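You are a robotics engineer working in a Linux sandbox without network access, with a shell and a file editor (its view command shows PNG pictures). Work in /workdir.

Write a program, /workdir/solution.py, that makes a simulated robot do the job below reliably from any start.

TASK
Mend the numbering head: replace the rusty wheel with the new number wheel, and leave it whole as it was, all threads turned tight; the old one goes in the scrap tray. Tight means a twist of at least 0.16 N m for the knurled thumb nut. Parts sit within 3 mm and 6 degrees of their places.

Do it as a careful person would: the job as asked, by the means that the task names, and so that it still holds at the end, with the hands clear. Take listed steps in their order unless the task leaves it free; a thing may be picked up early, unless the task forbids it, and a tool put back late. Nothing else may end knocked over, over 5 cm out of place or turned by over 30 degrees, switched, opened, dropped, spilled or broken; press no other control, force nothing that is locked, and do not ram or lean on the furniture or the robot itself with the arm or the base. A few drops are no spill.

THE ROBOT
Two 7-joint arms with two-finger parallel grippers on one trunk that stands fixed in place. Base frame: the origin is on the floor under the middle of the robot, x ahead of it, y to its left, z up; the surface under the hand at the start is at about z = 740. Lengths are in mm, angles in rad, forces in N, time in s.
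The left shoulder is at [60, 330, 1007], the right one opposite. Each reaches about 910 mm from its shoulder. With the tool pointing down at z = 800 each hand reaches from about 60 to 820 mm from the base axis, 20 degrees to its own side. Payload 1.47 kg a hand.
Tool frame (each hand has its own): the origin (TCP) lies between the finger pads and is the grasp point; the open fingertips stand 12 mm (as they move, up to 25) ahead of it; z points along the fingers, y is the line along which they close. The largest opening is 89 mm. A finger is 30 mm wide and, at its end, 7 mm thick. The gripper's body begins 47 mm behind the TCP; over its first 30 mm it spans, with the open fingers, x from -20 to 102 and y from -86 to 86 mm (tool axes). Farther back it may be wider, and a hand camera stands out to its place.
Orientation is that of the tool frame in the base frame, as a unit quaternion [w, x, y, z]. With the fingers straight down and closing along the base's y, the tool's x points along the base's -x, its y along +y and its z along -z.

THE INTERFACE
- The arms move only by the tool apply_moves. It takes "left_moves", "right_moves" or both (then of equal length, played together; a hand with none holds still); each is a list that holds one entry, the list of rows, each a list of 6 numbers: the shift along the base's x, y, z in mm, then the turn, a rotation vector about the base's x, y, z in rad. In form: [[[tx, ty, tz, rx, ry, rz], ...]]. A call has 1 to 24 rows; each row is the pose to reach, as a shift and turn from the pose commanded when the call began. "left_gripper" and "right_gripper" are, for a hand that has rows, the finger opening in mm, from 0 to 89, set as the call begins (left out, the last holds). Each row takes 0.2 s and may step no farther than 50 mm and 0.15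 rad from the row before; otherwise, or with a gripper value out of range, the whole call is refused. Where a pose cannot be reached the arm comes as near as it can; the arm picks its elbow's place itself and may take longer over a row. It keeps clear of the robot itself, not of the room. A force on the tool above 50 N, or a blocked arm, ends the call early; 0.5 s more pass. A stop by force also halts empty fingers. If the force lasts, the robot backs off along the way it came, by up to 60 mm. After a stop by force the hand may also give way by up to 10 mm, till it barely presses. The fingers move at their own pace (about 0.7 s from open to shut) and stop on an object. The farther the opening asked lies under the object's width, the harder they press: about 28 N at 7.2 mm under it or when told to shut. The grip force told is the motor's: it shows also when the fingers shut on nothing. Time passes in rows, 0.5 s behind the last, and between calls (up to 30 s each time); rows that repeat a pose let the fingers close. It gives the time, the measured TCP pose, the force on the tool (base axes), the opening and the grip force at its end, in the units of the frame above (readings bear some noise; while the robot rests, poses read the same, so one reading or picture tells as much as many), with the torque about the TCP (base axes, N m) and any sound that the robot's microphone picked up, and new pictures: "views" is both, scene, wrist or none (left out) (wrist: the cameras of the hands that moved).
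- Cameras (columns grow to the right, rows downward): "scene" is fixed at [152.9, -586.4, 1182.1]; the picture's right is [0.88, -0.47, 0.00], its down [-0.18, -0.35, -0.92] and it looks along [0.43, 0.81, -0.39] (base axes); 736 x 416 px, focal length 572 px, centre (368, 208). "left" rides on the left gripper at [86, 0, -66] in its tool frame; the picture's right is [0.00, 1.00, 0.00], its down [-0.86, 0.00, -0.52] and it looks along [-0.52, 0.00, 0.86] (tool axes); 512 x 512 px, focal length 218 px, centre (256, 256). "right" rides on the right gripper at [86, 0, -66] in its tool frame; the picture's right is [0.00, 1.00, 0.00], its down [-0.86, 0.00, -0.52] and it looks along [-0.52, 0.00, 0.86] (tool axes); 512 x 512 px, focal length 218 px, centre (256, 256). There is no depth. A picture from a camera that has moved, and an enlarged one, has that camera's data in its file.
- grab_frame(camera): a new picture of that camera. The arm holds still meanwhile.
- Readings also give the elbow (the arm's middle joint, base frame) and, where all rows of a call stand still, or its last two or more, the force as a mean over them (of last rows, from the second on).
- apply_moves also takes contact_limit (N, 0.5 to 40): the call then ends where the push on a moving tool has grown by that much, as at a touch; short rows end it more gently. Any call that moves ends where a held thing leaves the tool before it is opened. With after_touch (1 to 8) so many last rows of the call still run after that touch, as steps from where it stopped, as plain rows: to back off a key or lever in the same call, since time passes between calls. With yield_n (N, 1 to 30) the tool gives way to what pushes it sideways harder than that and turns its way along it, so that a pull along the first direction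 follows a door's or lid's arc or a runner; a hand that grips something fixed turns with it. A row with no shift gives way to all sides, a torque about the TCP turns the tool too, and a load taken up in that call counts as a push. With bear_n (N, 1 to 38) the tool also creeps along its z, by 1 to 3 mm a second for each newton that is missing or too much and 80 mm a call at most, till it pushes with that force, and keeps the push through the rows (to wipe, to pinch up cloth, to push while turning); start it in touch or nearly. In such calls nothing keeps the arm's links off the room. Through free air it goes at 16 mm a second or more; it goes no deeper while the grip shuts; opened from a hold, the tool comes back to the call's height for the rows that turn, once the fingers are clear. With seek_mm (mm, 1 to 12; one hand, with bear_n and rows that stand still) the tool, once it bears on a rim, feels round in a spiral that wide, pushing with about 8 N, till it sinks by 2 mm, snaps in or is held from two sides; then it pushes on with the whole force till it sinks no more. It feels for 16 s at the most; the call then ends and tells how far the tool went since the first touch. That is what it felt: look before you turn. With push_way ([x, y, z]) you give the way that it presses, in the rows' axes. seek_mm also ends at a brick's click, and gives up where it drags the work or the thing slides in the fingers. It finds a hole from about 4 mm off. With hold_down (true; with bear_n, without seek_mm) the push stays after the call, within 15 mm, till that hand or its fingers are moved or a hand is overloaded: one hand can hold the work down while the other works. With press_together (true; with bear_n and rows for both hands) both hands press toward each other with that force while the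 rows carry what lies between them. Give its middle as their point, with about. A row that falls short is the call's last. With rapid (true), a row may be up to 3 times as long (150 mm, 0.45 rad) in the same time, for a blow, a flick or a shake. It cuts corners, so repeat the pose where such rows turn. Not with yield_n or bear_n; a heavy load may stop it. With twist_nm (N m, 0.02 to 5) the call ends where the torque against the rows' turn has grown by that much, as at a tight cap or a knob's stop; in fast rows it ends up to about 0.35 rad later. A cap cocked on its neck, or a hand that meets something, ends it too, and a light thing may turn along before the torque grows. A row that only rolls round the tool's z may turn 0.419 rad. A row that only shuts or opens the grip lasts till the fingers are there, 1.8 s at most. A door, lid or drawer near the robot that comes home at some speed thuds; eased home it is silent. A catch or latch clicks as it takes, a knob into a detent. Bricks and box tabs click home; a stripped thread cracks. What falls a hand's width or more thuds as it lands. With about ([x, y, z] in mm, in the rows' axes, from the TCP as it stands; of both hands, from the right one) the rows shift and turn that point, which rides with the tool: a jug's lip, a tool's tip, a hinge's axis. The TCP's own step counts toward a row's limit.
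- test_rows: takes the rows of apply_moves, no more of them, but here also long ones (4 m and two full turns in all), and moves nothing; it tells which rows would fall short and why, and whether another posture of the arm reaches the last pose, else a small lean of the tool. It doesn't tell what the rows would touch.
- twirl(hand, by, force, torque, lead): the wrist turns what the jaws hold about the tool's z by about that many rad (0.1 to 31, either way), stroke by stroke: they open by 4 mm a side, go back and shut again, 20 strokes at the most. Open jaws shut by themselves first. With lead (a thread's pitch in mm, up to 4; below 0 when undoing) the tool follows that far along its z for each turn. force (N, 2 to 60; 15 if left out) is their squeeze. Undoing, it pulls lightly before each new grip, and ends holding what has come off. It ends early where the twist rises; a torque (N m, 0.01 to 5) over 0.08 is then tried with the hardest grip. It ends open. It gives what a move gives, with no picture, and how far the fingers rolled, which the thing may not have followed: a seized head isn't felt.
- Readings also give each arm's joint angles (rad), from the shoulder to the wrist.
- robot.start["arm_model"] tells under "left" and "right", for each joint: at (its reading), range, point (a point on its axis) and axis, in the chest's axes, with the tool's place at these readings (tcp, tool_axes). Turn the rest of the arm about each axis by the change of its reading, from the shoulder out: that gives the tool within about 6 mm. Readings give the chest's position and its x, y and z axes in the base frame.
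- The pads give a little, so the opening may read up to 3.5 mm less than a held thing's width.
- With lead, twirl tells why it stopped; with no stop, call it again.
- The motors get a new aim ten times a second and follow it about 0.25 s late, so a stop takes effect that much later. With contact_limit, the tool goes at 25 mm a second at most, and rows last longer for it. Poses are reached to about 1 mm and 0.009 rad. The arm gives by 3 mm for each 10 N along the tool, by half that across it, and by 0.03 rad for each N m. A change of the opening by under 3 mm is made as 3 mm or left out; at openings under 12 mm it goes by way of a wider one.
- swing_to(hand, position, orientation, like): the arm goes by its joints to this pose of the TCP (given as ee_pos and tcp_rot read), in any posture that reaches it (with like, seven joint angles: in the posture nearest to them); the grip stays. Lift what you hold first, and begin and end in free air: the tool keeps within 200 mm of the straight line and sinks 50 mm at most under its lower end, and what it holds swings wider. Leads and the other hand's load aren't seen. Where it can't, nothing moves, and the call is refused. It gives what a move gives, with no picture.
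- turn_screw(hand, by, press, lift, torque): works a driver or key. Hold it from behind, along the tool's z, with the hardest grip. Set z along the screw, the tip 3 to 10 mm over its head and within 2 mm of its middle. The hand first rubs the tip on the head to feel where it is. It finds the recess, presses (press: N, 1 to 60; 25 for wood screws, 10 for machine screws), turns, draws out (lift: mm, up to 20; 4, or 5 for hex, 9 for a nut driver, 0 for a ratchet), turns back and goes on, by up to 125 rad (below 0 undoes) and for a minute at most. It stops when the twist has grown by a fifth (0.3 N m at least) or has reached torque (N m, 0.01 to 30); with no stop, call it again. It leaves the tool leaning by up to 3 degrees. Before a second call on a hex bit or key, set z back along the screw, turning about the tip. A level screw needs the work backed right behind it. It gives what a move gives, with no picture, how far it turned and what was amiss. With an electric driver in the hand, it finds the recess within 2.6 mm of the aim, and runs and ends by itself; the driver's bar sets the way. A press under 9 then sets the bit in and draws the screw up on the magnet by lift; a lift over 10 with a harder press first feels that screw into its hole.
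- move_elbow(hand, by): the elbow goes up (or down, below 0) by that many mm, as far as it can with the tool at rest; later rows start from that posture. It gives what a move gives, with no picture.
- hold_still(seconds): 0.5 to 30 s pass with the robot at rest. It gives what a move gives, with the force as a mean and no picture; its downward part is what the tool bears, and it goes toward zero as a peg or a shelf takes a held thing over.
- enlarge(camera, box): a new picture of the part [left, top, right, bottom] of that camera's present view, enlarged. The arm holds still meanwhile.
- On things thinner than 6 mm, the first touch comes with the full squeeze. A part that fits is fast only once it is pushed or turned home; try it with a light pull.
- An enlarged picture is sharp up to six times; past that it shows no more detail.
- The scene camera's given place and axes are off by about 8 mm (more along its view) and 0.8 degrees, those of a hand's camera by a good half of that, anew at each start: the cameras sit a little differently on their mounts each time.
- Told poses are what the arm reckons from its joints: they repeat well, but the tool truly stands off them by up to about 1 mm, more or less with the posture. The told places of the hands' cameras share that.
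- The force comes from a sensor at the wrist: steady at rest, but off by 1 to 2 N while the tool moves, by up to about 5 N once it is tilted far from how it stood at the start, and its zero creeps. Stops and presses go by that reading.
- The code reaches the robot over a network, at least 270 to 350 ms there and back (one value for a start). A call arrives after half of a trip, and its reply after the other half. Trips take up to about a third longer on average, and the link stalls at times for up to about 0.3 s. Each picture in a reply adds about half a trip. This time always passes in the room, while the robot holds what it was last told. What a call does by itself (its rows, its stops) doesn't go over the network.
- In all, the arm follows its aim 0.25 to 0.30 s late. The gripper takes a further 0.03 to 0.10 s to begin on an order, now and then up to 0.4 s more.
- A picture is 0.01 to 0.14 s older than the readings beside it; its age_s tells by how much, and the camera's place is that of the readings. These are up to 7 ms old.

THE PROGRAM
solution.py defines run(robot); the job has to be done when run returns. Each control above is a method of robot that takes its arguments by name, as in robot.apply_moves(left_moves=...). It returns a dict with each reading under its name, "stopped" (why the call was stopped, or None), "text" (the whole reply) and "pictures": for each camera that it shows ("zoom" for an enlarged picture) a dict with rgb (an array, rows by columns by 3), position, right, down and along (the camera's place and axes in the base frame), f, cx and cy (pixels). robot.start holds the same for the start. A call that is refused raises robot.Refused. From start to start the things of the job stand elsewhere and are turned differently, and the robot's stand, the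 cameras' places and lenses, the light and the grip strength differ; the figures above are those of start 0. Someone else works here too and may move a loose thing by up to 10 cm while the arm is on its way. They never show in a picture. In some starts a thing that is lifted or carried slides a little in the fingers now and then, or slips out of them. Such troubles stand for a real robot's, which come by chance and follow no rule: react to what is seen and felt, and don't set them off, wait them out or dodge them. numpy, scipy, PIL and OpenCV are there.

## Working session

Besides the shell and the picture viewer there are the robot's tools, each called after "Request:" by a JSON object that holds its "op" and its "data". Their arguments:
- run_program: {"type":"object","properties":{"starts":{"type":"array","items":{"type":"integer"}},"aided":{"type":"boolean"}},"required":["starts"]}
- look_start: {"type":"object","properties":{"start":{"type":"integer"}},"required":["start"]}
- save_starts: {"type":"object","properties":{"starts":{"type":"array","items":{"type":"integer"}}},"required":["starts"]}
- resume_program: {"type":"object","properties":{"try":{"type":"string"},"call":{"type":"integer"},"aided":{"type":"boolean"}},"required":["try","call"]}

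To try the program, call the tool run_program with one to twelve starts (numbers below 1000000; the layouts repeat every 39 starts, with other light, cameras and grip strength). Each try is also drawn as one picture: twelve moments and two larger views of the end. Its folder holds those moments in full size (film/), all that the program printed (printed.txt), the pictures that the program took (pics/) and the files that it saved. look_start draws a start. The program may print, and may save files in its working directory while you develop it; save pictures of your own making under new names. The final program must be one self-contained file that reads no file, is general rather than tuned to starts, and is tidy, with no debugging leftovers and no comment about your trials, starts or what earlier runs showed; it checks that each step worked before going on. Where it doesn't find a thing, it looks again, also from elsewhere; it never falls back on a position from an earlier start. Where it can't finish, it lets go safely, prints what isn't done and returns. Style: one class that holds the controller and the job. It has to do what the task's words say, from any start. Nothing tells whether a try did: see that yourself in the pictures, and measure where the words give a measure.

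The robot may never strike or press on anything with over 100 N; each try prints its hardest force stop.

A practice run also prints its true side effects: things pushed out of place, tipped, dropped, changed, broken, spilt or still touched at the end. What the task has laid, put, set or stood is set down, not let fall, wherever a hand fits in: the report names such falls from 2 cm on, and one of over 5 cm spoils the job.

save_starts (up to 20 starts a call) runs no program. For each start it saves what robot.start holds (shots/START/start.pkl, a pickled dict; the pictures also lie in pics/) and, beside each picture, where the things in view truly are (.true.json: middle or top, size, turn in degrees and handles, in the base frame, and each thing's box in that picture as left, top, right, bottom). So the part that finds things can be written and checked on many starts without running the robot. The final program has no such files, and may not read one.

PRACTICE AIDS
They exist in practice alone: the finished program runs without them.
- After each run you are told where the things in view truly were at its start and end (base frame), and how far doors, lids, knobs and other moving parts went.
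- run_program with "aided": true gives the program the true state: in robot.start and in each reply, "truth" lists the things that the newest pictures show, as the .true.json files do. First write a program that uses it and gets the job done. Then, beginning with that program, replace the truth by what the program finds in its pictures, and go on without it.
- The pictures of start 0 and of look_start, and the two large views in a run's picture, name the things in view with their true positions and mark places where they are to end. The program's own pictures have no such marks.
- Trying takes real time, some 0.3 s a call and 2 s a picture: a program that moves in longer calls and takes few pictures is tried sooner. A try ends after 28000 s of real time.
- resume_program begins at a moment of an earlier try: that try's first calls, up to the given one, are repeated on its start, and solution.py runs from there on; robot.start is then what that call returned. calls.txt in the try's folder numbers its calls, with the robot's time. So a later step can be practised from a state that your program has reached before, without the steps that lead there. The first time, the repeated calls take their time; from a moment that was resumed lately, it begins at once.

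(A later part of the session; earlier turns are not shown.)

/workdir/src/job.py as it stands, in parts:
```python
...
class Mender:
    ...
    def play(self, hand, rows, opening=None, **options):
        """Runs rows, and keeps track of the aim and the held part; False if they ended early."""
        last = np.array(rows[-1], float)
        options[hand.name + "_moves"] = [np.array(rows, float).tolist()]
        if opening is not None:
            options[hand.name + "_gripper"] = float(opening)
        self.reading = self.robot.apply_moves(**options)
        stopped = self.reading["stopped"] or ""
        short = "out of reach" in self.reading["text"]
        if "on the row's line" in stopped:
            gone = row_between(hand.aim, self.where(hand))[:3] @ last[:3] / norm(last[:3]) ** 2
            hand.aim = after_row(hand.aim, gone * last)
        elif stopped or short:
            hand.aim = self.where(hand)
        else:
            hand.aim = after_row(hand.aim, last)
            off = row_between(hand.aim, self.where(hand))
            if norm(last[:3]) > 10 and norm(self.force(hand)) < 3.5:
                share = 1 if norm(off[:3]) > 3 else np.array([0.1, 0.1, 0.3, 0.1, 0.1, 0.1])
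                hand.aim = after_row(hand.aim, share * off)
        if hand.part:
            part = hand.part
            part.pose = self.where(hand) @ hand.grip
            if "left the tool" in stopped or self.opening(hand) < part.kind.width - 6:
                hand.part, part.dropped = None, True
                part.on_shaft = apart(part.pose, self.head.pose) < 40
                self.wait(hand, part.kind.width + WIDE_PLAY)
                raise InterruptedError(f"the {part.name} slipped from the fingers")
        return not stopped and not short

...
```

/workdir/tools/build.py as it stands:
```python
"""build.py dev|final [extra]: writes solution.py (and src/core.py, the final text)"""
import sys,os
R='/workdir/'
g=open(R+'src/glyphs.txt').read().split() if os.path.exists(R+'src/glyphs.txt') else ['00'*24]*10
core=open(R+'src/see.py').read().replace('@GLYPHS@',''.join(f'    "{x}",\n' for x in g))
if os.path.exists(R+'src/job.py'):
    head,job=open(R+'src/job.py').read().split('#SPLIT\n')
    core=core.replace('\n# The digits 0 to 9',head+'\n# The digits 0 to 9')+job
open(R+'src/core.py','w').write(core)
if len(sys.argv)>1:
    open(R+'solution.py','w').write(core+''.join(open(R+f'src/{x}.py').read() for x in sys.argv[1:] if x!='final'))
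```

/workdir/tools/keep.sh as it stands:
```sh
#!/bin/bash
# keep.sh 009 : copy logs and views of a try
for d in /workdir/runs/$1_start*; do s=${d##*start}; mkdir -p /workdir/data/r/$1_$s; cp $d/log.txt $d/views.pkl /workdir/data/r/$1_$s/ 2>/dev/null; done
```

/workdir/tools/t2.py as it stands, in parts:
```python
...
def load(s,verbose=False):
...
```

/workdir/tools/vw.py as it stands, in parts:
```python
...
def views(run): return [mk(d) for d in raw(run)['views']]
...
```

Request:
{"op": "run_program", "data": {"starts": [14,15,18,21,22,24,25,26,27,29,31,33], "aided": true}}

```text
start 14: the program ran to its end; ended at 696 s after 348 calls; force stops 0; side effects: none; picture: runs/022_start14/film.png
truly, at the start (base frame, mm): numbering head stand middle [646.0, -58.0, 796.0], turned -107.0 degrees; number wheel middle [638.0, -55.0, 778.0], turned -107.0 degrees; number wheel middle [638.0, -55.0, 790.0], turned -107.0 degrees; number wheel middle [638.0, -55.0, 802.0], turned -107.0 degrees; new number wheel middle [653.0, -305.0, 746.0], turned 91.0 degrees; number wheel middle [638.0, -55.0, 826.0], turned -107.0 degrees; end plate middle [652.0, -60.0, 836.0], turned -107.0 degrees; knurled thumb nut middle [638.0, -55.0, 849.0], turned -107.0 degrees; rusty wheel middle [638.0, -55.0, 814.0], turned -107.0 degrees; scrap top [569.0, 160.0, 744.0], turned -90.0 degrees; scrap tray middle [569.0, 160.0, 751.0], turned -90.0 degrees
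truly, at the end (base frame, mm): numbering head stand middle [645.0, -58.0, 796.0], turned -107.0 degrees; number wheel middle [638.0, -55.0, 778.0], turned -107.0 degrees; number wheel middle [638.0, -55.0, 790.0], turned -107.0 degrees; number wheel middle [638.0, -55.0, 802.0], turned -108.0 degrees; new number wheel middle [638.0, -55.0, 814.0], turned -107.0 degrees; number wheel middle [638.0, -56.0, 826.0], turned -109.0 degrees; end plate middle [652.0, -59.0, 836.0], turned -107.0 degrees; knurled thumb nut middle [638.0, -55.0, 849.0], turned -40.0 degrees; rusty wheel middle [571.0, 159.0, 750.0], turned -108.0 degrees; scrap top [569.0, 160.0, 744.0], turned -90.0 degrees
The head is mended and its nut is tight; the rusty wheel is in the scrap tray.
166s end plate slipped; 288s new wheel slipped; 395s end plate slipped; 480s end plate slipped; 541s thumb nut slipped

start 15: the program ran to its end; ended at 579 s after 286 calls; force stops 0; side effects: none; picture: runs/022_start15/film.png
truly, at the start (base frame, mm): numbering head stand middle [665.0, -94.0, 796.0], turned -85.0 degrees; number wheel middle [657.0, -94.0, 778.0], turned -85.0 degrees; number wheel middle [657.0, -94.0, 790.0], turned -85.0 degrees; number wheel middle [657.0, -94.0, 802.0], turned -85.0 degrees; new number wheel middle [550.0, -283.0, 746.0], turned 100.0 degrees; number wheel middle [657.0, -94.0, 826.0], turned -85.0 degrees; end plate middle [672.0, -93.0, 836.0], turned -85.0 degrees; knurled thumb nut middle [657.0, -94.0, 849.0], turned -85.0 degrees; rusty wheel middle [657.0, -94.0, 814.0], turned -85.0 degrees; scrap top [697.0, 211.0, 744.0], turned -100.0 degrees; scrap tray middle [697.0, 211.0, 751.0], turned -100.0 degrees
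truly, at the end (base frame, mm): numbering head stand middle [665.0, -94.0, 796.0], turned -85.0 degrees; number wheel middle [657.0, -94.0, 778.0], turned -85.0 degrees; number wheel middle [657.0, -94.0, 790.0], turned -85.0 degrees; number wheel middle [657.0, -94.0, 802.0], turned -85.0 degrees; new number wheel middle [657.0, -94.0, 814.0], turned -85.0 degrees; number wheel middle [657.0, -94.0, 826.0], turned -85.0 degrees; end plate middle [672.0, -93.0, 836.0], turned -84.0 degrees; knurled thumb nut middle [657.0, -94.0, 849.0], turned 7.0 degrees; rusty wheel middle [700.0, 213.0, 750.0], turned -124.0 degrees; scrap top [697.0, 211.0, 744.0], turned -100.0 degrees
The head is mended and its nut is tight; the rusty wheel is in the scrap tray.

start 18: the program ran to its end; ended at 516 s after 257 calls; force stops 0; side effects: none; picture: runs/022_start18/film.png
truly, at the start (base frame, mm): numbering head stand middle [456.0, 34.0, 796.0], turned -53.0 degrees; number wheel middle [449.0, 29.0, 778.0], turned -53.0 degrees; number wheel middle [449.0, 29.0, 790.0], turned -53.0 degrees; number wheel middle [449.0, 29.0, 802.0], turned -53.0 degrees; new number wheel middle [522.0, -197.0, 746.0], turned 9.0 degrees; number wheel middle [449.0, 29.0, 826.0], turned -53.0 degrees; end plate middle [461.0, 38.0, 836.0], turned -53.0 degrees; knurled thumb nut middle [449.0, 29.0, 849.0], turned -53.0 degrees; rusty wheel middle [449.0, 29.0, 814.0], turned -53.0 degrees; scrap top [630.0, 137.0, 744.0], turned -97.0 degrees; numbering head leaflet middle [787.0, -293.0, 873.0], turned -111.0 degrees; scrap tray middle [630.0, 137.0, 751.0], turned -97.0 degrees
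truly, at the end (base frame, mm): numbering head stand middle [456.0, 34.0, 796.0], turned -53.0 degrees; number wheel middle [449.0, 29.0, 778.0], turned -53.0 degrees; number wheel middle [449.0, 29.0, 790.0], turned -53.0 degrees; number wheel middle [449.0, 29.0, 802.0], turned -53.0 degrees; new number wheel middle [450.0, 29.0, 814.0], turned -53.0 degrees; number wheel middle [450.0, 29.0, 826.0], turned -53.0 degrees; end plate middle [462.0, 38.0, 836.0], turned -53.0 degrees; knurled thumb nut middle [449.0, 29.0, 849.0], turned -109.0 degrees; rusty wheel middle [633.0, 139.0, 750.0], turned -83.0 degrees; scrap top [630.0, 137.0, 744.0], turned -97.0 degrees
The head is mended and its nut is tight; the rusty wheel is in the scrap tray.

start 21: the program ran to its end; ended at 555 s after 278 calls; force stops 0; side effects: none; picture: runs/022_start21/film.png
truly, at the start (base frame, mm): numbering head stand middle [478.0, 35.0, 796.0], turned -95.0 degrees; number wheel middle [470.0, 36.0, 778.0], turned -95.0 degrees; number wheel middle [470.0, 36.0, 790.0], turned -95.0 degrees; number wheel middle [470.0, 36.0, 802.0], turned -95.0 degrees; new number wheel middle [626.0, -172.0, 746.0], turned 132.0 degrees; number wheel middle [470.0, 36.0, 826.0], turned -95.0 degrees; end plate middle [485.0, 34.0, 836.0], turned -95.0 degrees; knurled thumb nut middle [470.0, 36.0, 849.0], turned -95.0 degrees; rusty wheel middle [470.0, 36.0, 814.0], turned -95.0 degrees; scrap top [604.0, 321.0, 744.0], turned -77.0 degrees; scrap tray middle [604.0, 321.0, 751.0], turned -77.0 degrees
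truly, at the end (base frame, mm): numbering head stand middle [478.0, 35.0, 796.0], turned -95.0 degrees; number wheel middle [470.0, 36.0, 778.0], turned -95.0 degrees; number wheel middle [470.0, 36.0, 790.0], turned -95.0 degrees; number wheel middle [470.0, 36.0, 802.0], turned -95.0 degrees; new number wheel middle [470.0, 35.0, 814.0], turned -95.0 degrees; number wheel middle [470.0, 36.0, 826.0], turned -95.0 degrees; end plate middle [485.0, 35.0, 836.0], turned -95.0 degrees; knurled thumb nut middle [470.0, 36.0, 849.0], turned -71.0 degrees; rusty wheel middle [606.0, 323.0, 750.0], turned -93.0 degrees; scrap top [604.0, 321.0, 744.0], turned -77.0 degrees; scrap tray middle [604.0, 321.0, 751.0], turned -77.0 degrees
The head is mended and its nut is tight; the rusty wheel is in the scrap tray.

start 22: the program ran to its end; ended at 535 s after 277 calls; force stops 0; side effects: none; picture: runs/022_start22/film.png
truly, at the start (base frame, mm): numbering head stand middle [660.0, -70.0, 796.0], turned -118.0 degrees; number wheel middle [653.0, -66.0, 778.0], turned -118.0 degrees; number wheel middle [653.0, -66.0, 790.0], turned -118.0 degrees; number wheel middle [653.0, -66.0, 802.0], turned -118.0 degrees; new number wheel middle [527.0, -138.0, 746.0], turned 13.0 degrees; number wheel middle [653.0, -66.0, 826.0], turned -118.0 degrees; end plate middle [666.0, -74.0, 836.0], turned -118.0 degrees; knurled thumb nut middle [653.0, -67.0, 849.0], turned -118.0 degrees; rusty wheel middle [653.0, -66.0, 814.0], turned -118.0 degrees; scrap top [676.0, 127.0, 744.0], turned -100.0 degrees
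truly, at the end (base frame, mm): numbering head stand middle [660.0, -70.0, 796.0], turned -118.0 degrees; number wheel middle [653.0, -66.0, 778.0], turned -118.0 degrees; number wheel middle [653.0, -66.0, 790.0], turned -118.0 degrees; number wheel middle [653.0, -66.0, 802.0], turned -118.0 degrees; new number wheel middle [653.0, -66.0, 814.0], turned -118.0 degrees; number wheel middle [653.0, -66.0, 826.0], turned -119.0 degrees; end plate middle [666.0, -74.0, 836.0], turned -118.0 degrees; knurled thumb nut middle [653.0, -66.0, 849.0], turned -7.0 degrees; rusty wheel middle [680.0, 127.0, 750.0], turned -160.0 degrees; scrap top [676.0, 127.0, 744.0], turned -100.0 degrees
The head is mended and its nut is tight; the rusty wheel is in the scrap tray.

start 24: the program ran to its end; ended at 596 s after 300 calls; force stops 0; side effects: none; picture: runs/022_start24/film.png
truly, at the start (base frame, mm): numbering head stand middle [522.0, 38.0, 796.0], turned -144.0 degrees; number wheel middle [517.0, 45.0, 778.0], turned -144.0 degrees; number wheel middle [517.0, 45.0, 790.0], turned -144.0 degrees; number wheel middle [517.0, 45.0, 802.0], turned -144.0 degrees; new number wheel middle [601.0, -255.0, 746.0], turned -87.0 degrees; number wheel middle [517.0, 45.0, 826.0], turned -144.0 degrees; end plate middle [526.0, 32.0, 836.0], turned -144.0 degrees; knurled thumb nut middle [517.0, 45.0, 849.0], turned -144.0 degrees; rusty wheel middle [517.0, 45.0, 814.0], turned -144.0 degrees; scrap top [635.0, 260.0, 744.0], turned -84.0 degrees; scrap tray middle [635.0, 260.0, 751.0], turned -84.0 degrees
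truly, at the end (base frame, mm): numbering head stand middle [522.0, 38.0, 796.0], turned -144.0 degrees; number wheel middle [517.0, 45.0, 778.0], turned -144.0 degrees; number wheel middle [517.0, 45.0, 790.0], turned -144.0 degrees; number wheel middle [517.0, 45.0, 802.0], turned -144.0 degrees; new number wheel middle [518.0, 45.0, 814.0], turned -144.0 degrees; number wheel middle [518.0, 45.0, 826.0], turned -144.0 degrees; end plate middle [526.0, 33.0, 836.0], turned -144.0 degrees; knurled thumb nut middle [517.0, 45.0, 849.0], turned -59.0 degrees; rusty wheel middle [638.0, 259.0, 750.0], turned -97.0 degrees; scrap top [635.0, 260.0, 744.0], turned -84.0 degrees; scrap tray middle [635.0, 260.0, 751.0], turned -84.0 degrees
The head is mended and its nut is tight; the rusty wheel is in the scrap tray.
199s number wheel slipped

start 25: the program ran to its end; ended at 567 s after 289 calls; force stops 0; side effects: none; picture: runs/022_start25/film.png
truly, at the start (base frame, mm): numbering head stand middle [455.0, -192.0, 796.0], turned -133.0 degrees; number wheel middle [449.0, -187.0, 778.0], turned -133.0 degrees; number wheel middle [449.0, -187.0, 790.0], turned -133.0 degrees; number wheel middle [449.0, -187.0, 802.0], turned -133.0 degrees; new number wheel middle [675.0, -44.0, 746.0], turned -167.0 degrees; number wheel middle [449.0, -187.0, 826.0], turned -133.0 degrees; end plate middle [460.0, -197.0, 836.0], turned -133.0 degrees; knurled thumb nut middle [449.0, -187.0, 849.0], turned -133.0 degrees; rusty wheel middle [449.0, -187.0, 814.0], turned -133.0 degrees; scrap top [560.0, 84.0, 744.0], turned -90.0 degrees; scrap tray middle [560.0, 84.0, 751.0], turned -90.0 degrees
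truly, at the end (base frame, mm): numbering head stand middle [455.0, -192.0, 796.0], turned -133.0 degrees; number wheel middle [449.0, -187.0, 778.0], turned -133.0 degrees; number wheel middle [449.0, -187.0, 790.0], turned -133.0 degrees; number wheel middle [449.0, -187.0, 802.0], turned -133.0 degrees; new number wheel middle [449.0, -187.0, 814.0], turned -133.0 degrees; number wheel middle [449.0, -186.0, 826.0], turned -133.0 degrees; end plate middle [460.0, -196.0, 836.0], turned -133.0 degrees; knurled thumb nut middle [449.0, -187.0, 849.0], turned 6.0 degrees; rusty wheel middle [565.0, 84.0, 750.0], turned -72.0 degrees; scrap top [560.0, 84.0, 744.0], turned -90.0 degrees
The head is mended and its nut is tight; the rusty wheel is in the scrap tray.
247s new wheel GONE

start 26: the program ran to its end; ended at 583 s after 286 calls; force stops 0; side effects: none; picture: runs/022_start26/film.png
truly, at the start (base frame, mm): numbering head stand middle [508.0, -85.0, 796.0], turned -41.0 degrees; number wheel middle [503.0, -91.0, 778.0], turned -41.0 degrees; number wheel middle [503.0, -91.0, 790.0], turned -41.0 degrees; number wheel middle [503.0, -91.0, 802.0], turned -41.0 degrees; new number wheel middle [552.0, -313.0, 746.0], turned -80.0 degrees; number wheel middle [503.0, -91.0, 826.0], turned -41.0 degrees; end plate middle [513.0, -80.0, 836.0], turned -41.0 degrees; knurled thumb nut middle [503.0, -91.0, 849.0], turned -41.0 degrees; rusty wheel middle [503.0, -91.0, 814.0], turned -41.0 degrees; scrap top [598.0, 188.0, 744.0], turned -82.0 degrees; scrap tray middle [598.0, 188.0, 751.0], turned -82.0 degrees
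truly, at the end (base frame, mm): numbering head stand middle [508.0, -85.0, 796.0], turned -41.0 degrees; number wheel middle [503.0, -91.0, 778.0], turned -41.0 degrees; number wheel middle [503.0, -91.0, 790.0], turned -41.0 degrees; number wheel middle [503.0, -91.0, 802.0], turned -41.0 degrees; new number wheel middle [503.0, -91.0, 814.0], turned -41.0 degrees; number wheel middle [503.0, -91.0, 826.0], turned -41.0 degrees; end plate middle [513.0, -80.0, 836.0], turned -41.0 degrees; knurled thumb nut middle [503.0, -91.0, 849.0], turned -41.0 degrees; rusty wheel middle [601.0, 189.0, 750.0], turned -63.0 degrees; scrap top [598.0, 188.0, 744.0], turned -82.0 degrees
The head is mended and its nut is tight; the rusty wheel is in the scrap tray.

start 27: the program ran to its end; ended at 532 s after 270 calls; force stops 0; side effects: none; picture: runs/022_start27/film.png
truly, at the start (base frame, mm): numbering head stand middle [642.0, -233.0, 796.0], turned -120.0 degrees; number wheel middle [635.0, -228.0, 778.0], turned -120.0 degrees; number wheel middle [635.0, -228.0, 790.0], turned -120.0 degrees; number wheel middle [635.0, -228.0, 802.0], turned -120.0 degrees; new number wheel middle [534.0, -394.0, 746.0], turned 179.0 degrees; number wheel middle [635.0, -228.0, 826.0], turned -120.0 degrees; end plate middle [648.0, -236.0, 836.0], turned -120.0 degrees; knurled thumb nut middle [635.0, -228.0, 849.0], turned -120.0 degrees; rusty wheel middle [635.0, -228.0, 814.0], turned -120.0 degrees; scrap top [621.0, 7.0, 744.0], turned -93.0 degrees; scrap tray middle [621.0, 7.0, 751.0], turned -93.0 degrees
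truly, at the end (base frame, mm): numbering head stand middle [642.0, -232.0, 796.0], turned -120.0 degrees; number wheel middle [635.0, -228.0, 778.0], turned -120.0 degrees; number wheel middle [635.0, -228.0, 790.0], turned -120.0 degrees; number wheel middle [635.0, -228.0, 802.0], turned -120.0 degrees; new number wheel middle [635.0, -228.0, 814.0], turned -120.0 degrees; number wheel middle [635.0, -228.0, 826.0], turned -120.0 degrees; end plate middle [648.0, -236.0, 836.0], turned -120.0 degrees; knurled thumb nut middle [635.0, -228.0, 849.0], turned -38.0 degrees; rusty wheel middle [625.0, 8.0, 750.0], turned -77.0 degrees; scrap top [621.0, 7.0, 744.0], turned -93.0 degrees
The head is mended and its nut is tight; the rusty wheel is in the scrap tray.

start 29: the program ran to its end; ended at 547 s after 283 calls; force stops 0; side effects: none; picture: runs/022_start29/film.png
truly, at the start (base frame, mm): numbering head stand middle [448.0, -16.0, 796.0], turned -80.0 degrees; number wheel middle [440.0, -17.0, 778.0], turned -80.0 degrees; number wheel middle [440.0, -17.0, 790.0], turned -80.0 degrees; number wheel middle [440.0, -17.0, 802.0], turned -80.0 degrees; new number wheel middle [688.0, -202.0, 746.0], turned -7.0 degrees; number wheel middle [440.0, -17.0, 826.0], turned -80.0 degrees; end plate middle [455.0, -14.0, 836.0], turned -80.0 degrees; knurled thumb nut middle [440.0, -17.0, 849.0], turned -80.0 degrees; rusty wheel middle [440.0, -17.0, 814.0], turned -80.0 degrees; scrap top [607.0, 245.0, 744.0], turned -86.0 degrees; scrap tray middle [607.0, 245.0, 751.0], turned -86.0 degrees
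truly, at the end (base frame, mm): numbering head stand middle [448.0, -16.0, 796.0], turned -80.0 degrees; number wheel middle [440.0, -17.0, 778.0], turned -80.0 degrees; number wheel middle [440.0, -17.0, 790.0], turned -80.0 degrees; number wheel middle [440.0, -17.0, 802.0], turned -80.0 degrees; new number wheel middle [440.0, -17.0, 814.0], turned -80.0 degrees; number wheel middle [440.0, -17.0, 826.0], turned -80.0 degrees; end plate middle [455.0, -15.0, 836.0], turned -80.0 degrees; knurled thumb nut middle [440.0, -17.0, 849.0], turned 20.0 degrees; rusty wheel middle [610.0, 247.0, 750.0], turned -73.0 degrees; scrap top [607.0, 245.0, 744.0], turned -86.0 degrees; scrap tray middle [607.0, 245.0, 751.0], turned -86.0 degrees
The head is mended and its nut is tight; the rusty wheel is in the scrap tray.

start 31: the program ran to its end; ended at 659 s after 322 calls; force stops 0; side effects: none; picture: runs/022_start31/film.png
truly, at the start (base frame, mm): numbering head stand middle [494.0, 131.0, 796.0], turned -75.0 degrees; number wheel middle [486.0, 129.0, 778.0], turned -75.0 degrees; number wheel middle [486.0, 129.0, 790.0], turned -75.0 degrees; number wheel middle [486.0, 129.0, 802.0], turned -75.0 degrees; new number wheel middle [428.0, -42.0, 746.0], turned 179.0 degrees; number wheel middle [486.0, 129.0, 826.0], turned -75.0 degrees; end plate middle [501.0, 132.0, 836.0], turned -75.0 degrees; knurled thumb nut middle [486.0, 129.0, 849.0], turned -75.0 degrees; rusty wheel middle [486.0, 129.0, 814.0], turned -75.0 degrees; scrap top [602.0, 297.0, 744.0], turned -92.0 degrees; scrap tray middle [602.0, 297.0, 751.0], turned -92.0 degrees
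truly, at the end (base frame, mm): numbering head stand middle [494.0, 131.0, 796.0], turned -75.0 degrees; number wheel middle [486.0, 129.0, 778.0], turned -75.0 degrees; number wheel middle [486.0, 129.0, 790.0], turned -75.0 degrees; number wheel middle [486.0, 129.0, 802.0], turned -76.0 degrees; new number wheel middle [486.0, 128.0, 814.0], turned -76.0 degrees; number wheel middle [486.0, 128.0, 826.0], turned -76.0 degrees; end plate middle [501.0, 132.0, 836.0], turned -75.0 degrees; knurled thumb nut middle [486.0, 129.0, 849.0], turned 100.0 degrees; rusty wheel middle [606.0, 298.0, 750.0], turned -78.0 degrees; scrap top [602.0, 297.0, 744.0], turned -92.0 degrees; scrap tray middle [602.0, 297.0, 751.0], turned -92.0 degrees
The head is mended and its nut is tight; the rusty wheel is in the scrap tray.
140s thumb nut slipped; 157s UP2; 275s number wheel slipped

start 33: the program ran to its end; ended at 535 s after 260 calls; force stops 0; side effects: none; picture: runs/022_start33/film.png
truly, at the start (base frame, mm): numbering head stand middle [662.0, 365.0, 796.0], turned -45.0 degrees; number wheel middle [656.0, 360.0, 778.0], turned -45.0 degrees; number wheel middle [656.0, 360.0, 790.0], turned -45.0 degrees; number wheel middle [656.0, 360.0, 802.0], turned -45.0 degrees; new number wheel middle [637.0, 161.0, 746.0], turned -25.0 degrees; number wheel middle [656.0, 360.0, 826.0], turned -45.0 degrees; end plate middle [667.0, 370.0, 836.0], turned -45.0 degrees; knurled thumb nut middle [656.0, 360.0, 849.0], turned -45.0 degrees; rusty wheel middle [656.0, 360.0, 814.0], turned -45.0 degrees; scrap top [612.0, 543.0, 744.0], turned -93.0 degrees; scrap tray middle [612.0, 543.0, 751.0], turned -93.0 degrees
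truly, at the end (base frame, mm): numbering head stand middle [662.0, 365.0, 796.0], turned -45.0 degrees; number wheel middle [656.0, 360.0, 778.0], turned -45.0 degrees; number wheel middle [656.0, 360.0, 790.0], turned -45.0 degrees; number wheel middle [656.0, 360.0, 802.0], turned -45.0 degrees; new number wheel middle [657.0, 359.0, 814.0], turned -45.0 degrees; number wheel middle [657.0, 360.0, 826.0], turned -45.0 degrees; end plate middle [667.0, 370.0, 836.0], turned -45.0 degrees; knurled thumb nut middle [656.0, 360.0, 849.0], turned -58.0 degrees; rusty wheel middle [609.0, 544.0, 750.0], turned 72.0 degrees; scrap top [612.0, 543.0, 744.0], turned -93.0 degrees; scrap tray middle [612.0, 543.0, 751.0], turned -93.0 degrees
The head is mended and its nut is tight; the rusty wheel is in the scrap tray.
```

```bash
cd /workdir && tools/keep.sh 022; grep -l leaflet shots/*/pics/*.true.json shots/*/*.true.json 2>/dev/null | head -50; python3 - <<'E'
import pickle,glob
for d in sorted(glob.glob('/workdir/data/r/022_*')):
    v=pickle.load(open(d+'/views.pkl','rb'))['views']
    tr=v[-1]['truth']
    print(d[-6:],[(t['name'][:6],t.get('tilt')) for t in tr if t.get('tilt',0)>1.5])
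E
ls runs/022_start14; tail -5 runs/022_start14/printed.txt
```

```text
shots/12/pics/000_left.true.json
shots/12/pics/000_right.true.json
shots/12/pics/000_scene.true.json
shots/18/pics/000_left.true.json
shots/18/pics/000_right.true.json
shots/18/pics/000_scene.true.json
shots/30/pics/000_left.true.json
shots/30/pics/000_right.true.json
shots/30/pics/000_scene.true.json
shots/34/pics/000_left.true.json
shots/34/pics/000_right.true.json
shots/34/pics/000_scene.true.json
shots/9/pics/000_left.true.json
shots/9/pics/000_right.true.json
shots/9/pics/000_scene.true.json
022_14 []
022_15 []
022_18 []
022_21 []
022_22 []
022_24 []
022_25 []
022_26 []
022_27 []
022_29 []
022_31 []
022_33 []
calls.txt
film
film.png
log.txt
pics
printed.txt
solution.py
views.pkl
The head is mended and its nut is tight; the rusty wheel is in the scrap tray.
166s end plate slipped; 288s new wheel slipped; 395s end plate slipped; 480s end plate slipped; 541s thumb nut slipped
```

View /workdir/runs/022_start18/film.png

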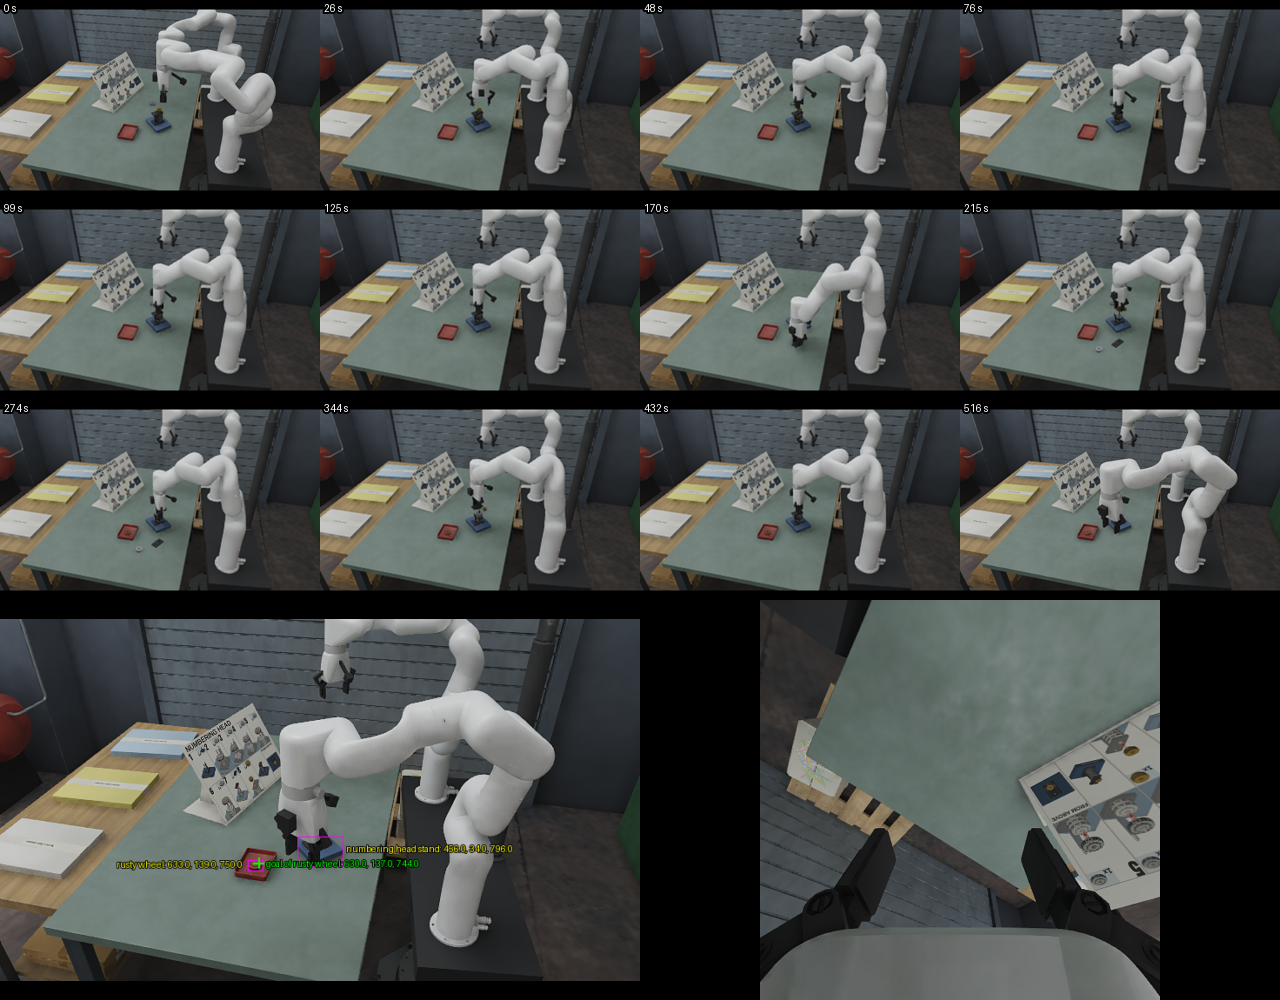

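```bash
cd /workdir && for d in data/r/012_* data/r/015_* data/r/018_* data/r/022_*; do grep -A1 -H '!! ' $d/log.txt | grep -v '^--' | sed -E 's/data\/r\///; s/\/log.txt//; s/ +/ /g; s/aim\[.*//; s/slipped from the fingers//' | paste - - | sed -E 's/\t[0-9_]+-/ /'| cut -c1-170; done
```

```text
012_10: !! the new wheel  160 277s r withdraw>park>park>set_down [408.4 79.1 798.1 y18.8 t0.2,-0.1] 
012_23: !! the thumb nut  225 408s r pick_up>rise [507.8 47.4 849.2 y-17.8 t-0.2,-0.1] 
012_30: !! the new wheel  166 303s l pick_up>rise [536.6 64.0 859.0 y166.3 t-0.3,0.2] 
012_30: !! the new wheel  182 329s l mount>mount>park>park>set_down>lower [600.4 99.9 776.5 y172.1 t-0.3,0.1] 
012_30: !! the new wheel  279 488s l pick_up>rise [600.8 99.9 860.2 y171.1 t-0.3,-0.3] 
015_10: !! the thumb nut  231 404s l pick_up>rise [448.5 -102.5 870.9 y18.1 t-0.1,-0.0] 
015_12: !! the end plate  94 166s r park>park>set_down [431.5 -186.7 830.7 y-76.9 t-0.2,-0.0] 
015_12: !! the end plate  107 193s r pick_up>rise [420.5 -213.1 905.8 y33.4 t0.2,0.1] 
015_30: !! the new wheel  149 275s l mount>mount>cross [602.5 229.3 905.1 y58.3 t-0.4,-0.1] 
015_30: !! the thumb nut  235 419s l pick_up>rise [476.0 174.6 905.6 y54.0 t0.1,-0.1] 
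015_5: !! the number wheel  102 193s r draw_off [633.5 -213.8 876.0 y-17.8 t0.1,0.3] 
015_5: !! the rusty wheel  154 282s l scrap>scrap>set_down>lower [668.6 237.3 789.7 y19.9 t0.1,0.0] 
015_5: !! the end plate  236 426s r pick_up>rise [644.3 -371.8 854.4 y-34.4 t-0.1,0.1] 
015_8: !! the thumb nut  218 410s r pick_up>rise [527.9 -15.5 857.2 y-18.2 t0.0,0.1] 
018_0: !! the new wheel  121 224s r stand_up>cross [576.1 -170.0 904.4 y-162.9 t0.1,-0.1] 
018_11: !! the thumb nut  76 161s l stand_up>cross [597.7 289.8 904.9 y-136.0 t-0.0,0.0] 
022_14: !! the end plate  84 166s r take_off>take_off>draw_off [652.5 -59.0 882.9 y-17.5 t0.0,0.2] 
022_14: !! the new wheel  155 288s r pick_up>pick_up>rise [653.6 -305.0 852.9 y-161.7 t0.1,0.1] 
022_14: !! the end plate  216 395s r mount>mount>cross [650.0 -58.8 906.5 y-17.1 t0.3,0.6] 
022_14: !! the end plate  255 480s r pick_up>pick_up>rise [506.8 8.8 888.2 y46.2 t0.3,0.2] 
022_14: !! the thumb nut  289 541s r pick_up>pick_up>rise [594.6 -198.9 904.9 y-17.9 t-0.1,0.0] 
022_24: !! the number wheel  105 199s l park>park>set_down>lower [504.9 212.1 776.6 y-54.7 t-0.2,0.4] 
022_31: !! the thumb nut  70 140s l park>park>set_down>cross [454.3 276.4 904.6 y-39.2 t0.5,0.8] 
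022_31: !! the number wheel  145 275s l park>park>set_down>cross [479.8 286.1 905.0 y22.7 t-0.1,0.3] 
```

```bash
cd /workdir && python3 tools/build.py dev exp2
```

```text
(no output)
```

Request:
{"op": "run_program", "data": {"starts": [35,36,38,1,3,4,7,13], "aided": true}}

```text
start 35: the program ran to its end; ended at 839 s after 430 calls; force stops 0; side effects: nh nut was dropped, not set down; nh plate was dropped, not set down; nh wheel4 was dropped, not set down; picture: runs/023_start35/film.png
truly, at the start (base frame, mm): numbering head stand middle [643.0, -73.0, 796.0], turned -75.0 degrees; number wheel middle [635.0, -75.0, 778.0], turned -75.0 degrees; number wheel middle [635.0, -75.0, 790.0], turned -75.0 degrees; number wheel middle [635.0, -75.0, 802.0], turned -75.0 degrees; new number wheel middle [501.0, -236.0, 746.0], turned 119.0 degrees; number wheel middle [635.0, -75.0, 826.0], turned -75.0 degrees; end plate middle [649.0, -71.0, 836.0], turned -75.0 degrees; knurled thumb nut middle [635.0, -75.0, 849.0], turned -75.0 degrees; rusty wheel middle [635.0, -75.0, 814.0], turned -75.0 degrees; scrap top [648.0, 181.0, 744.0], turned -80.0 degrees; scrap tray middle [648.0, 181.0, 751.0], turned -80.0 degrees
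truly, at the end (base frame, mm): numbering head stand middle [643.0, -73.0, 796.0], turned -75.0 degrees; number wheel middle [635.0, -75.0, 778.0], turned -75.0 degrees; number wheel middle [635.0, -75.0, 790.0], turned -75.0 degrees; number wheel middle [635.0, -74.0, 802.0], turned -75.0 degrees; new number wheel middle [635.0, -75.0, 814.0], turned -75.0 degrees; number wheel middle [635.0, -75.0, 826.0], turned -76.0 degrees; end plate middle [649.0, -70.0, 836.0], turned -75.0 degrees; knurled thumb nut middle [635.0, -75.0, 849.0], turned -152.0 degrees; rusty wheel middle [650.0, 182.0, 750.0], turned -62.0 degrees; scrap top [649.0, 181.0, 744.0], turned -80.0 degrees
The head is mended and its nut is tight; the rusty wheel is in the scrap tray.
188s D-end; 224s D-end; 274s D-num; 318s D-num; 391s rusty wheel GONE; 610s D-thu; 631s UP2

start 36: the program ran to its end; ended at 675 s after 356 calls; force stops 0; side effects: nh plate was dropped, not set down; nh wheel3 was dropped, not set down; nh worn was dropped, not set down; picture: runs/023_start36/film.png
truly, at the start (base frame, mm): numbering head stand middle [523.0, -123.0, 796.0], turned -51.0 degrees; number wheel middle [517.0, -128.0, 778.0], turned -51.0 degrees; number wheel middle [517.0, -128.0, 790.0], turned -51.0 degrees; number wheel middle [517.0, -128.0, 802.0], turned -51.0 degrees; new number wheel middle [600.0, -264.0, 746.0], turned 94.0 degrees; number wheel middle [517.0, -128.0, 826.0], turned -51.0 degrees; end plate middle [528.0, -119.0, 836.0], turned -51.0 degrees; knurled thumb nut middle [517.0, -128.0, 849.0], turned -50.0 degrees; rusty wheel middle [517.0, -128.0, 814.0], turned -51.0 degrees; scrap top [607.0, 149.0, 744.0], turned -86.0 degrees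; scrap tray middle [607.0, 149.0, 751.0], turned -86.0 degrees
truly, at the end (base frame, mm): numbering head stand middle [523.0, -123.0, 796.0], turned -51.0 degrees; number wheel middle [517.0, -128.0, 778.0], turned -51.0 degrees; number wheel middle [517.0, -128.0, 790.0], turned -51.0 degrees; number wheel middle [517.0, -128.0, 802.0], turned -51.0 degrees; new number wheel middle [517.0, -129.0, 814.0], turned -51.0 degrees; number wheel middle [517.0, -128.0, 826.0], turned -51.0 degrees; end plate middle [529.0, -119.0, 836.0], turned -50.0 degrees; knurled thumb nut middle [517.0, -128.0, 849.0], turned -48.0 degrees; rusty wheel middle [610.0, 156.0, 750.0], turned 0.0 degrees; scrap top [606.0, 156.0, 744.0], turned -87.0 degrees
The head is mended and its nut is tight; the rusty wheel is in the scrap tray.
163s D-end; 194s D-end; 278s D-rus; 303s D-rus; 368s D-new

start 38: the program ran to its end; ended at 983 s after 470 calls; force stops 0; side effects: nh worn was dropped, not set down; nh nut was dropped, not set down; nh plate was dropped, not set down; nh wheel4 was dropped, not set down; picture: runs/023_start38/film.png
truly, at the start (base frame, mm): numbering head stand middle [616.0, -278.0, 796.0], turned -143.0 degrees; number wheel middle [611.0, -271.0, 778.0], turned -143.0 degrees; number wheel middle [611.0, -271.0, 790.0], turned -143.0 degrees; number wheel middle [611.0, -271.0, 802.0], turned -143.0 degrees; new number wheel middle [662.0, -466.0, 746.0], turned 24.0 degrees; number wheel middle [611.0, -271.0, 826.0], turned -143.0 degrees; end plate middle [620.0, -283.0, 836.0], turned -143.0 degrees; knurled thumb nut middle [611.0, -271.0, 849.0], turned -143.0 degrees; rusty wheel middle [611.0, -271.0, 814.0],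 turned -143.0 degrees; scrap top [648.0, -91.0, 744.0], turned -91.0 degrees; scrap tray middle [648.0, -91.0, 751.0], turned -91.0 degrees
truly, at the end (base frame, mm): numbering head stand middle [616.0, -278.0, 796.0], turned -143.0 degrees; number wheel middle [611.0, -271.0, 778.0], turned -143.0 degrees; number wheel middle [611.0, -271.0, 790.0], turned -143.0 degrees; number wheel middle [611.0, -271.0, 802.0], turned -143.0 degrees; new number wheel middle [662.0, -466.0, 746.0], turned 24.0 degrees; number wheel middle [452.0, -251.0, 746.0], turned 84.0 degrees; end plate middle [506.0, -142.0, 744.0], turned -156.0 degrees; knurled thumb nut middle [496.0, -368.0, 748.0], turned 162.0 degrees; rusty wheel middle [629.0, -174.0, 760.0], turned -84.0 degrees; scrap top [649.0, -88.0, 744.0], turned -91.0 degrees
Stopped: the hand met something on its way to the rusty wheel. Not done: put the rusty wheel in the scrap tray; fit the new wheel; put the head together and tighten the nut.
174s D-thu; 231s UP1; 309s D-end; 359s D-num; 400s UP2; 438s fingers missed number wheel; 494s D-rus; 542s MET rusty wheel; 571s MET rusty wheel; 600s MET rusty wheel; 629s MET rusty wheel; 652s MET rusty wheel; 690s MET rusty wheel; 712s MET rusty wheel; 741s

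start 1: the program ran to its end; ended at 864 s after 354 calls; force stops 0; side effects: nh worn was dropped, not set down; nh wheel4 was dropped, not set down; nh wheel3 was dropped, not set down; nh nut was dropped, not set down; picture: runs/023_start1/film.png
truly, at the start (base frame, mm): numbering head stand middle [594.0, -23.0, 796.0], turned -75.0 degrees; number wheel middle [587.0, -25.0, 778.0], turned -75.0 degrees; number wheel middle [587.0, -25.0, 790.0], turned -75.0 degrees; number wheel middle [587.0, -25.0, 802.0], turned -75.0 degrees; new number wheel middle [546.0, -281.0, 746.0], turned -21.0 degrees; number wheel middle [587.0, -25.0, 826.0], turned -75.0 degrees; end plate middle [601.0, -21.0, 836.0], turned -75.0 degrees; knurled thumb nut middle [587.0, -25.0, 849.0], turned -75.0 degrees; rusty wheel middle [587.0, -25.0, 814.0], turned -75.0 degrees; scrap top [737.0, 205.0, 744.0], turned -102.0 degrees; scrap tray middle [737.0, 205.0, 751.0], turned -102.0 degrees
truly, at the end (base frame, mm): numbering head stand middle [594.0, -23.0, 796.0], turned -75.0 degrees; number wheel middle [587.0, -25.0, 802.0], turned -75.0 degrees; new number wheel middle [408.0, -92.0, 760.0], turned 178.0 degrees; number wheel middle [455.0, 72.0, 746.0], turned -74.0 degrees; end plate middle [454.0, -55.0, 744.0], turned -88.0 degrees; knurled thumb nut middle [551.0, 121.0, 748.0], turned -21.0 degrees; rusty wheel middle [732.0, 186.0, 750.0], turned -80.0 degrees; scrap top [737.0, 205.0, 744.0], turned -102.0 degrees
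Stopped: the new wheel is nowhere to be seen. Not done: fit the new wheel; put the head together and tighten the nut.
156s D-thu; 237s D-num; 286s D-rus; 321s D-rus; 357s D-new; 389s UP2; 426s fingers missed new wheel; 489s new wheel is hemmed in

start 3: the program ran to its end; ended at 1166 s after 448 calls; force stops 0; side effects: none; picture: runs/023_start3/film.png
truly, at the start (base frame, mm): numbering head stand middle [574.0, -139.0, 796.0], turned -124.0 degrees; number wheel middle [567.0, -135.0, 778.0], turned -124.0 degrees; number wheel middle [567.0, -135.0, 790.0], turned -124.0 degrees; number wheel middle [567.0, -135.0, 802.0], turned -124.0 degrees; new number wheel middle [618.0, -388.0, 746.0], turned -147.0 degrees; number wheel middle [567.0, -135.0, 826.0], turned -124.0 degrees; end plate middle [580.0, -143.0, 836.0], turned -124.0 degrees; knurled thumb nut middle [567.0, -135.0, 849.0], turned -124.0 degrees; rusty wheel middle [567.0, -135.0, 814.0], turned -124.0 degrees; scrap top [635.0, 99.0, 744.0], turned -76.0 degrees; scrap tray middle [635.0, 99.0, 751.0], turned -76.0 degrees
truly, at the end (base frame, mm): numbering head stand middle [574.0, -139.0, 796.0], turned -124.0 degrees; number wheel middle [567.0, -135.0, 778.0], turned -124.0 degrees; number wheel middle [567.0, -135.0, 790.0], turned -124.0 degrees; number wheel middle [567.0, -135.0, 802.0], turned -124.0 degrees; new number wheel middle [567.0, -135.0, 814.0], turned -124.0 degrees; number wheel middle [567.0, -135.0, 826.0], turned -124.0 degrees; end plate middle [579.0, -143.0, 836.0], turned 56.0 degrees; knurled thumb nut middle [567.0, -135.0, 849.0], turned -39.0 degrees; rusty wheel middle [627.0, 96.0, 750.0], turned -93.0 degrees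; scrap top [635.0, 99.0, 744.0], turned -76.0 degrees
The head is mended and its nut is tight; the rusty wheel is in the scrap tray.
314s D-num; 420s UP2; 456s fingers missed number wheel; 494s number wheel GONE; 861s UP1; 966s D-end

start 4: the program ran to its end; ended at 701 s after 306 calls; force stops 0; side effects: none; picture: runs/023_start4/film.png
truly, at the start (base frame, mm): numbering head stand middle [647.0, 1.0, 796.0], turned -122.0 degrees; number wheel middle [640.0, 5.0, 778.0], turned -122.0 degrees; number wheel middle [640.0, 5.0, 790.0], turned -122.0 degrees; number wheel middle [640.0, 5.0, 802.0], turned -122.0 degrees; new number wheel middle [663.0, -140.0, 746.0], turned -168.0 degrees; number wheel middle [640.0, 5.0, 826.0], turned -122.0 degrees; end plate middle [653.0, -3.0, 836.0], turned -122.0 degrees; knurled thumb nut middle [640.0, 5.0, 849.0], turned -122.0 degrees; rusty wheel middle [640.0, 5.0, 814.0], turned -122.0 degrees; scrap top [628.0, 210.0, 744.0], turned -93.0 degrees; scrap tray middle [628.0, 210.0, 751.0], turned -93.0 degrees
truly, at the end (base frame, mm): numbering head stand middle [647.0, 1.0, 796.0], turned -122.0 degrees; number wheel middle [640.0, 5.0, 778.0], turned -122.0 degrees; number wheel middle [640.0, 5.0, 790.0], turned -122.0 degrees; number wheel middle [640.0, 5.0, 802.0], turned -122.0 degrees; new number wheel middle [663.0, -140.0, 746.0], turned -168.0 degrees; number wheel middle [607.0, -310.0, 760.0], turned 128.0 degrees; end plate middle [517.0, 72.0, 744.0], turned -109.0 degrees; knurled thumb nut middle [562.0, -124.0, 748.0], turned 110.0 degrees; rusty wheel middle [640.0, 5.0, 814.0], turned -122.0 degrees; scrap top [628.0, 210.0, 744.0], turned -93.0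 degrees
Stopped: the number wheel is nowhere to be seen. Not done: take the head apart; put the rusty wheel in the scrap tray; fit the new wheel; put the head together and tighten the nut.
139s D-thu; 160s UP2; 281s D-num; 305s UP2; 335s UP2; 370s fingers missed number wheel

start 7: the program ran to its end; ended at 862 s after 454 calls; force stops 0; side effects: nh worn was dropped, not set down; nh wheel3 was dropped, not set down; nh wheel4 was dropped, not set down; nh plate was dropped, not set down; picture: runs/023_start7/film.png
truly, at the start (base frame, mm): numbering head stand middle [685.0, 60.0, 796.0], turned -69.0 degrees; number wheel middle [677.0, 57.0, 778.0], turned -69.0 degrees; number wheel middle [677.0, 57.0, 790.0], turned -69.0 degrees; number wheel middle [677.0, 57.0, 802.0], turned -69.0 degrees; new number wheel middle [701.0, -168.0, 746.0], turned 129.0 degrees; number wheel middle [677.0, 57.0, 826.0], turned -69.0 degrees; end plate middle [691.0, 62.0, 836.0], turned -69.0 degrees; knurled thumb nut middle [677.0, 57.0, 849.0], turned -69.0 degrees; rusty wheel middle [677.0, 57.0, 814.0], turned -69.0 degrees; scrap top [663.0, 236.0, 744.0], turned -84.0 degrees; scrap tray middle [663.0, 236.0, 751.0], turned -84.0 degrees
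truly, at the end (base frame, mm): numbering head stand middle [685.0, 60.0, 796.0], turned -69.0 degrees; number wheel middle [677.0, 57.0, 778.0], turned -69.0 degrees; number wheel middle [677.0, 57.0, 790.0], turned -69.0 degrees; number wheel middle [677.0, 57.0, 802.0], turned -69.0 degrees; new number wheel middle [677.0, 56.0, 814.0], turned -69.0 degrees; number wheel middle [677.0, 57.0, 826.0], turned -69.0 degrees; end plate middle [691.0, 62.0, 836.0], turned 111.0 degrees; knurled thumb nut middle [677.0, 57.0, 849.0], turned -76.0 degrees; rusty wheel middle [635.0, 265.0, 750.0], turned 99.0 degrees; scrap top [663.0, 237.0, 744.0], turned -85.0 degrees
The head is mended and its nut is tight; the rusty wheel is in the scrap tray.
160s D-end; 179s end plate is hemmed in; 211s end plate slipped; 230s end plate slipped; 279s D-num; 326s rusty wheel slipped; 350s D-rus; 384s D-new; 402s UP2; 439s fingers missed new wheel; 492s new wheel slipped; 517s D-new; 556s UP2; 590s fingers missed ne

start 13: the program ran to its end; ended at 304 s after 185 calls; force stops 0; side effects: none; picture: runs/023_start13/film.png
truly, at the start (base frame, mm): numbering head stand middle [571.0, -3.0, 796.0], turned -97.0 degrees; number wheel middle [563.0, -3.0, 778.0], turned -97.0 degrees; number wheel middle [563.0, -3.0, 790.0], turned -97.0 degrees; number wheel middle [563.0, -3.0, 802.0], turned -97.0 degrees; new number wheel middle [624.0, -242.0, 746.0], turned 18.0 degrees; number wheel middle [563.0, -3.0, 826.0], turned -97.0 degrees; end plate middle [578.0, -4.0, 836.0], turned -97.0 degrees; knurled thumb nut middle [563.0, -3.0, 849.0], turned -97.0 degrees; rusty wheel middle [563.0, -3.0, 814.0], turned -97.0 degrees; scrap top [743.0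, 203.0, 744.0], turned -93.0 degrees; scrap tray middle [743.0, 203.0, 751.0], turned -93.0 degrees
truly, at the end (base frame, mm): numbering head stand middle [571.0, -3.0, 796.0], turned -97.0 degrees; number wheel middle [563.0, -3.0, 778.0], turned -97.0 degrees; number wheel middle [563.0, -3.0, 790.0], turned -96.0 degrees; number wheel middle [563.0, -3.0, 802.0], turned -94.0 degrees; new number wheel middle [624.0, -242.0, 746.0], turned 18.0 degrees; number wheel middle [563.0, -3.0, 826.0], turned -94.0 degrees; end plate middle [578.0, -4.0, 836.0], turned -97.0 degrees; knurled thumb nut middle [558.0, -38.0, 773.0], turned -43.0 degrees; rusty wheel middle [563.0, -3.0, 814.0], turned -94.0 degrees; scrap top [743.0, 203.0, 744.0], turned -93.0 degrees
Stopped: the thumb nut is hemmed in. Not done: take the head apart; put the rusty wheel in the scrap tray; fit the new wheel; put the head together and tighten the nut.
140s D-thu; 157s thumb nut is hemmed in; 167s thumb nut is hemmed in; 178s thumb nut is hemmed in; 188s thumb nut is hemmed in; 198s thumb nut is hemmed in; 208s thumb nut is hemmed in; 218s thumb nut is hemmed in; 228s thumb nut is hemmed in; 238s thumb nut i
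```

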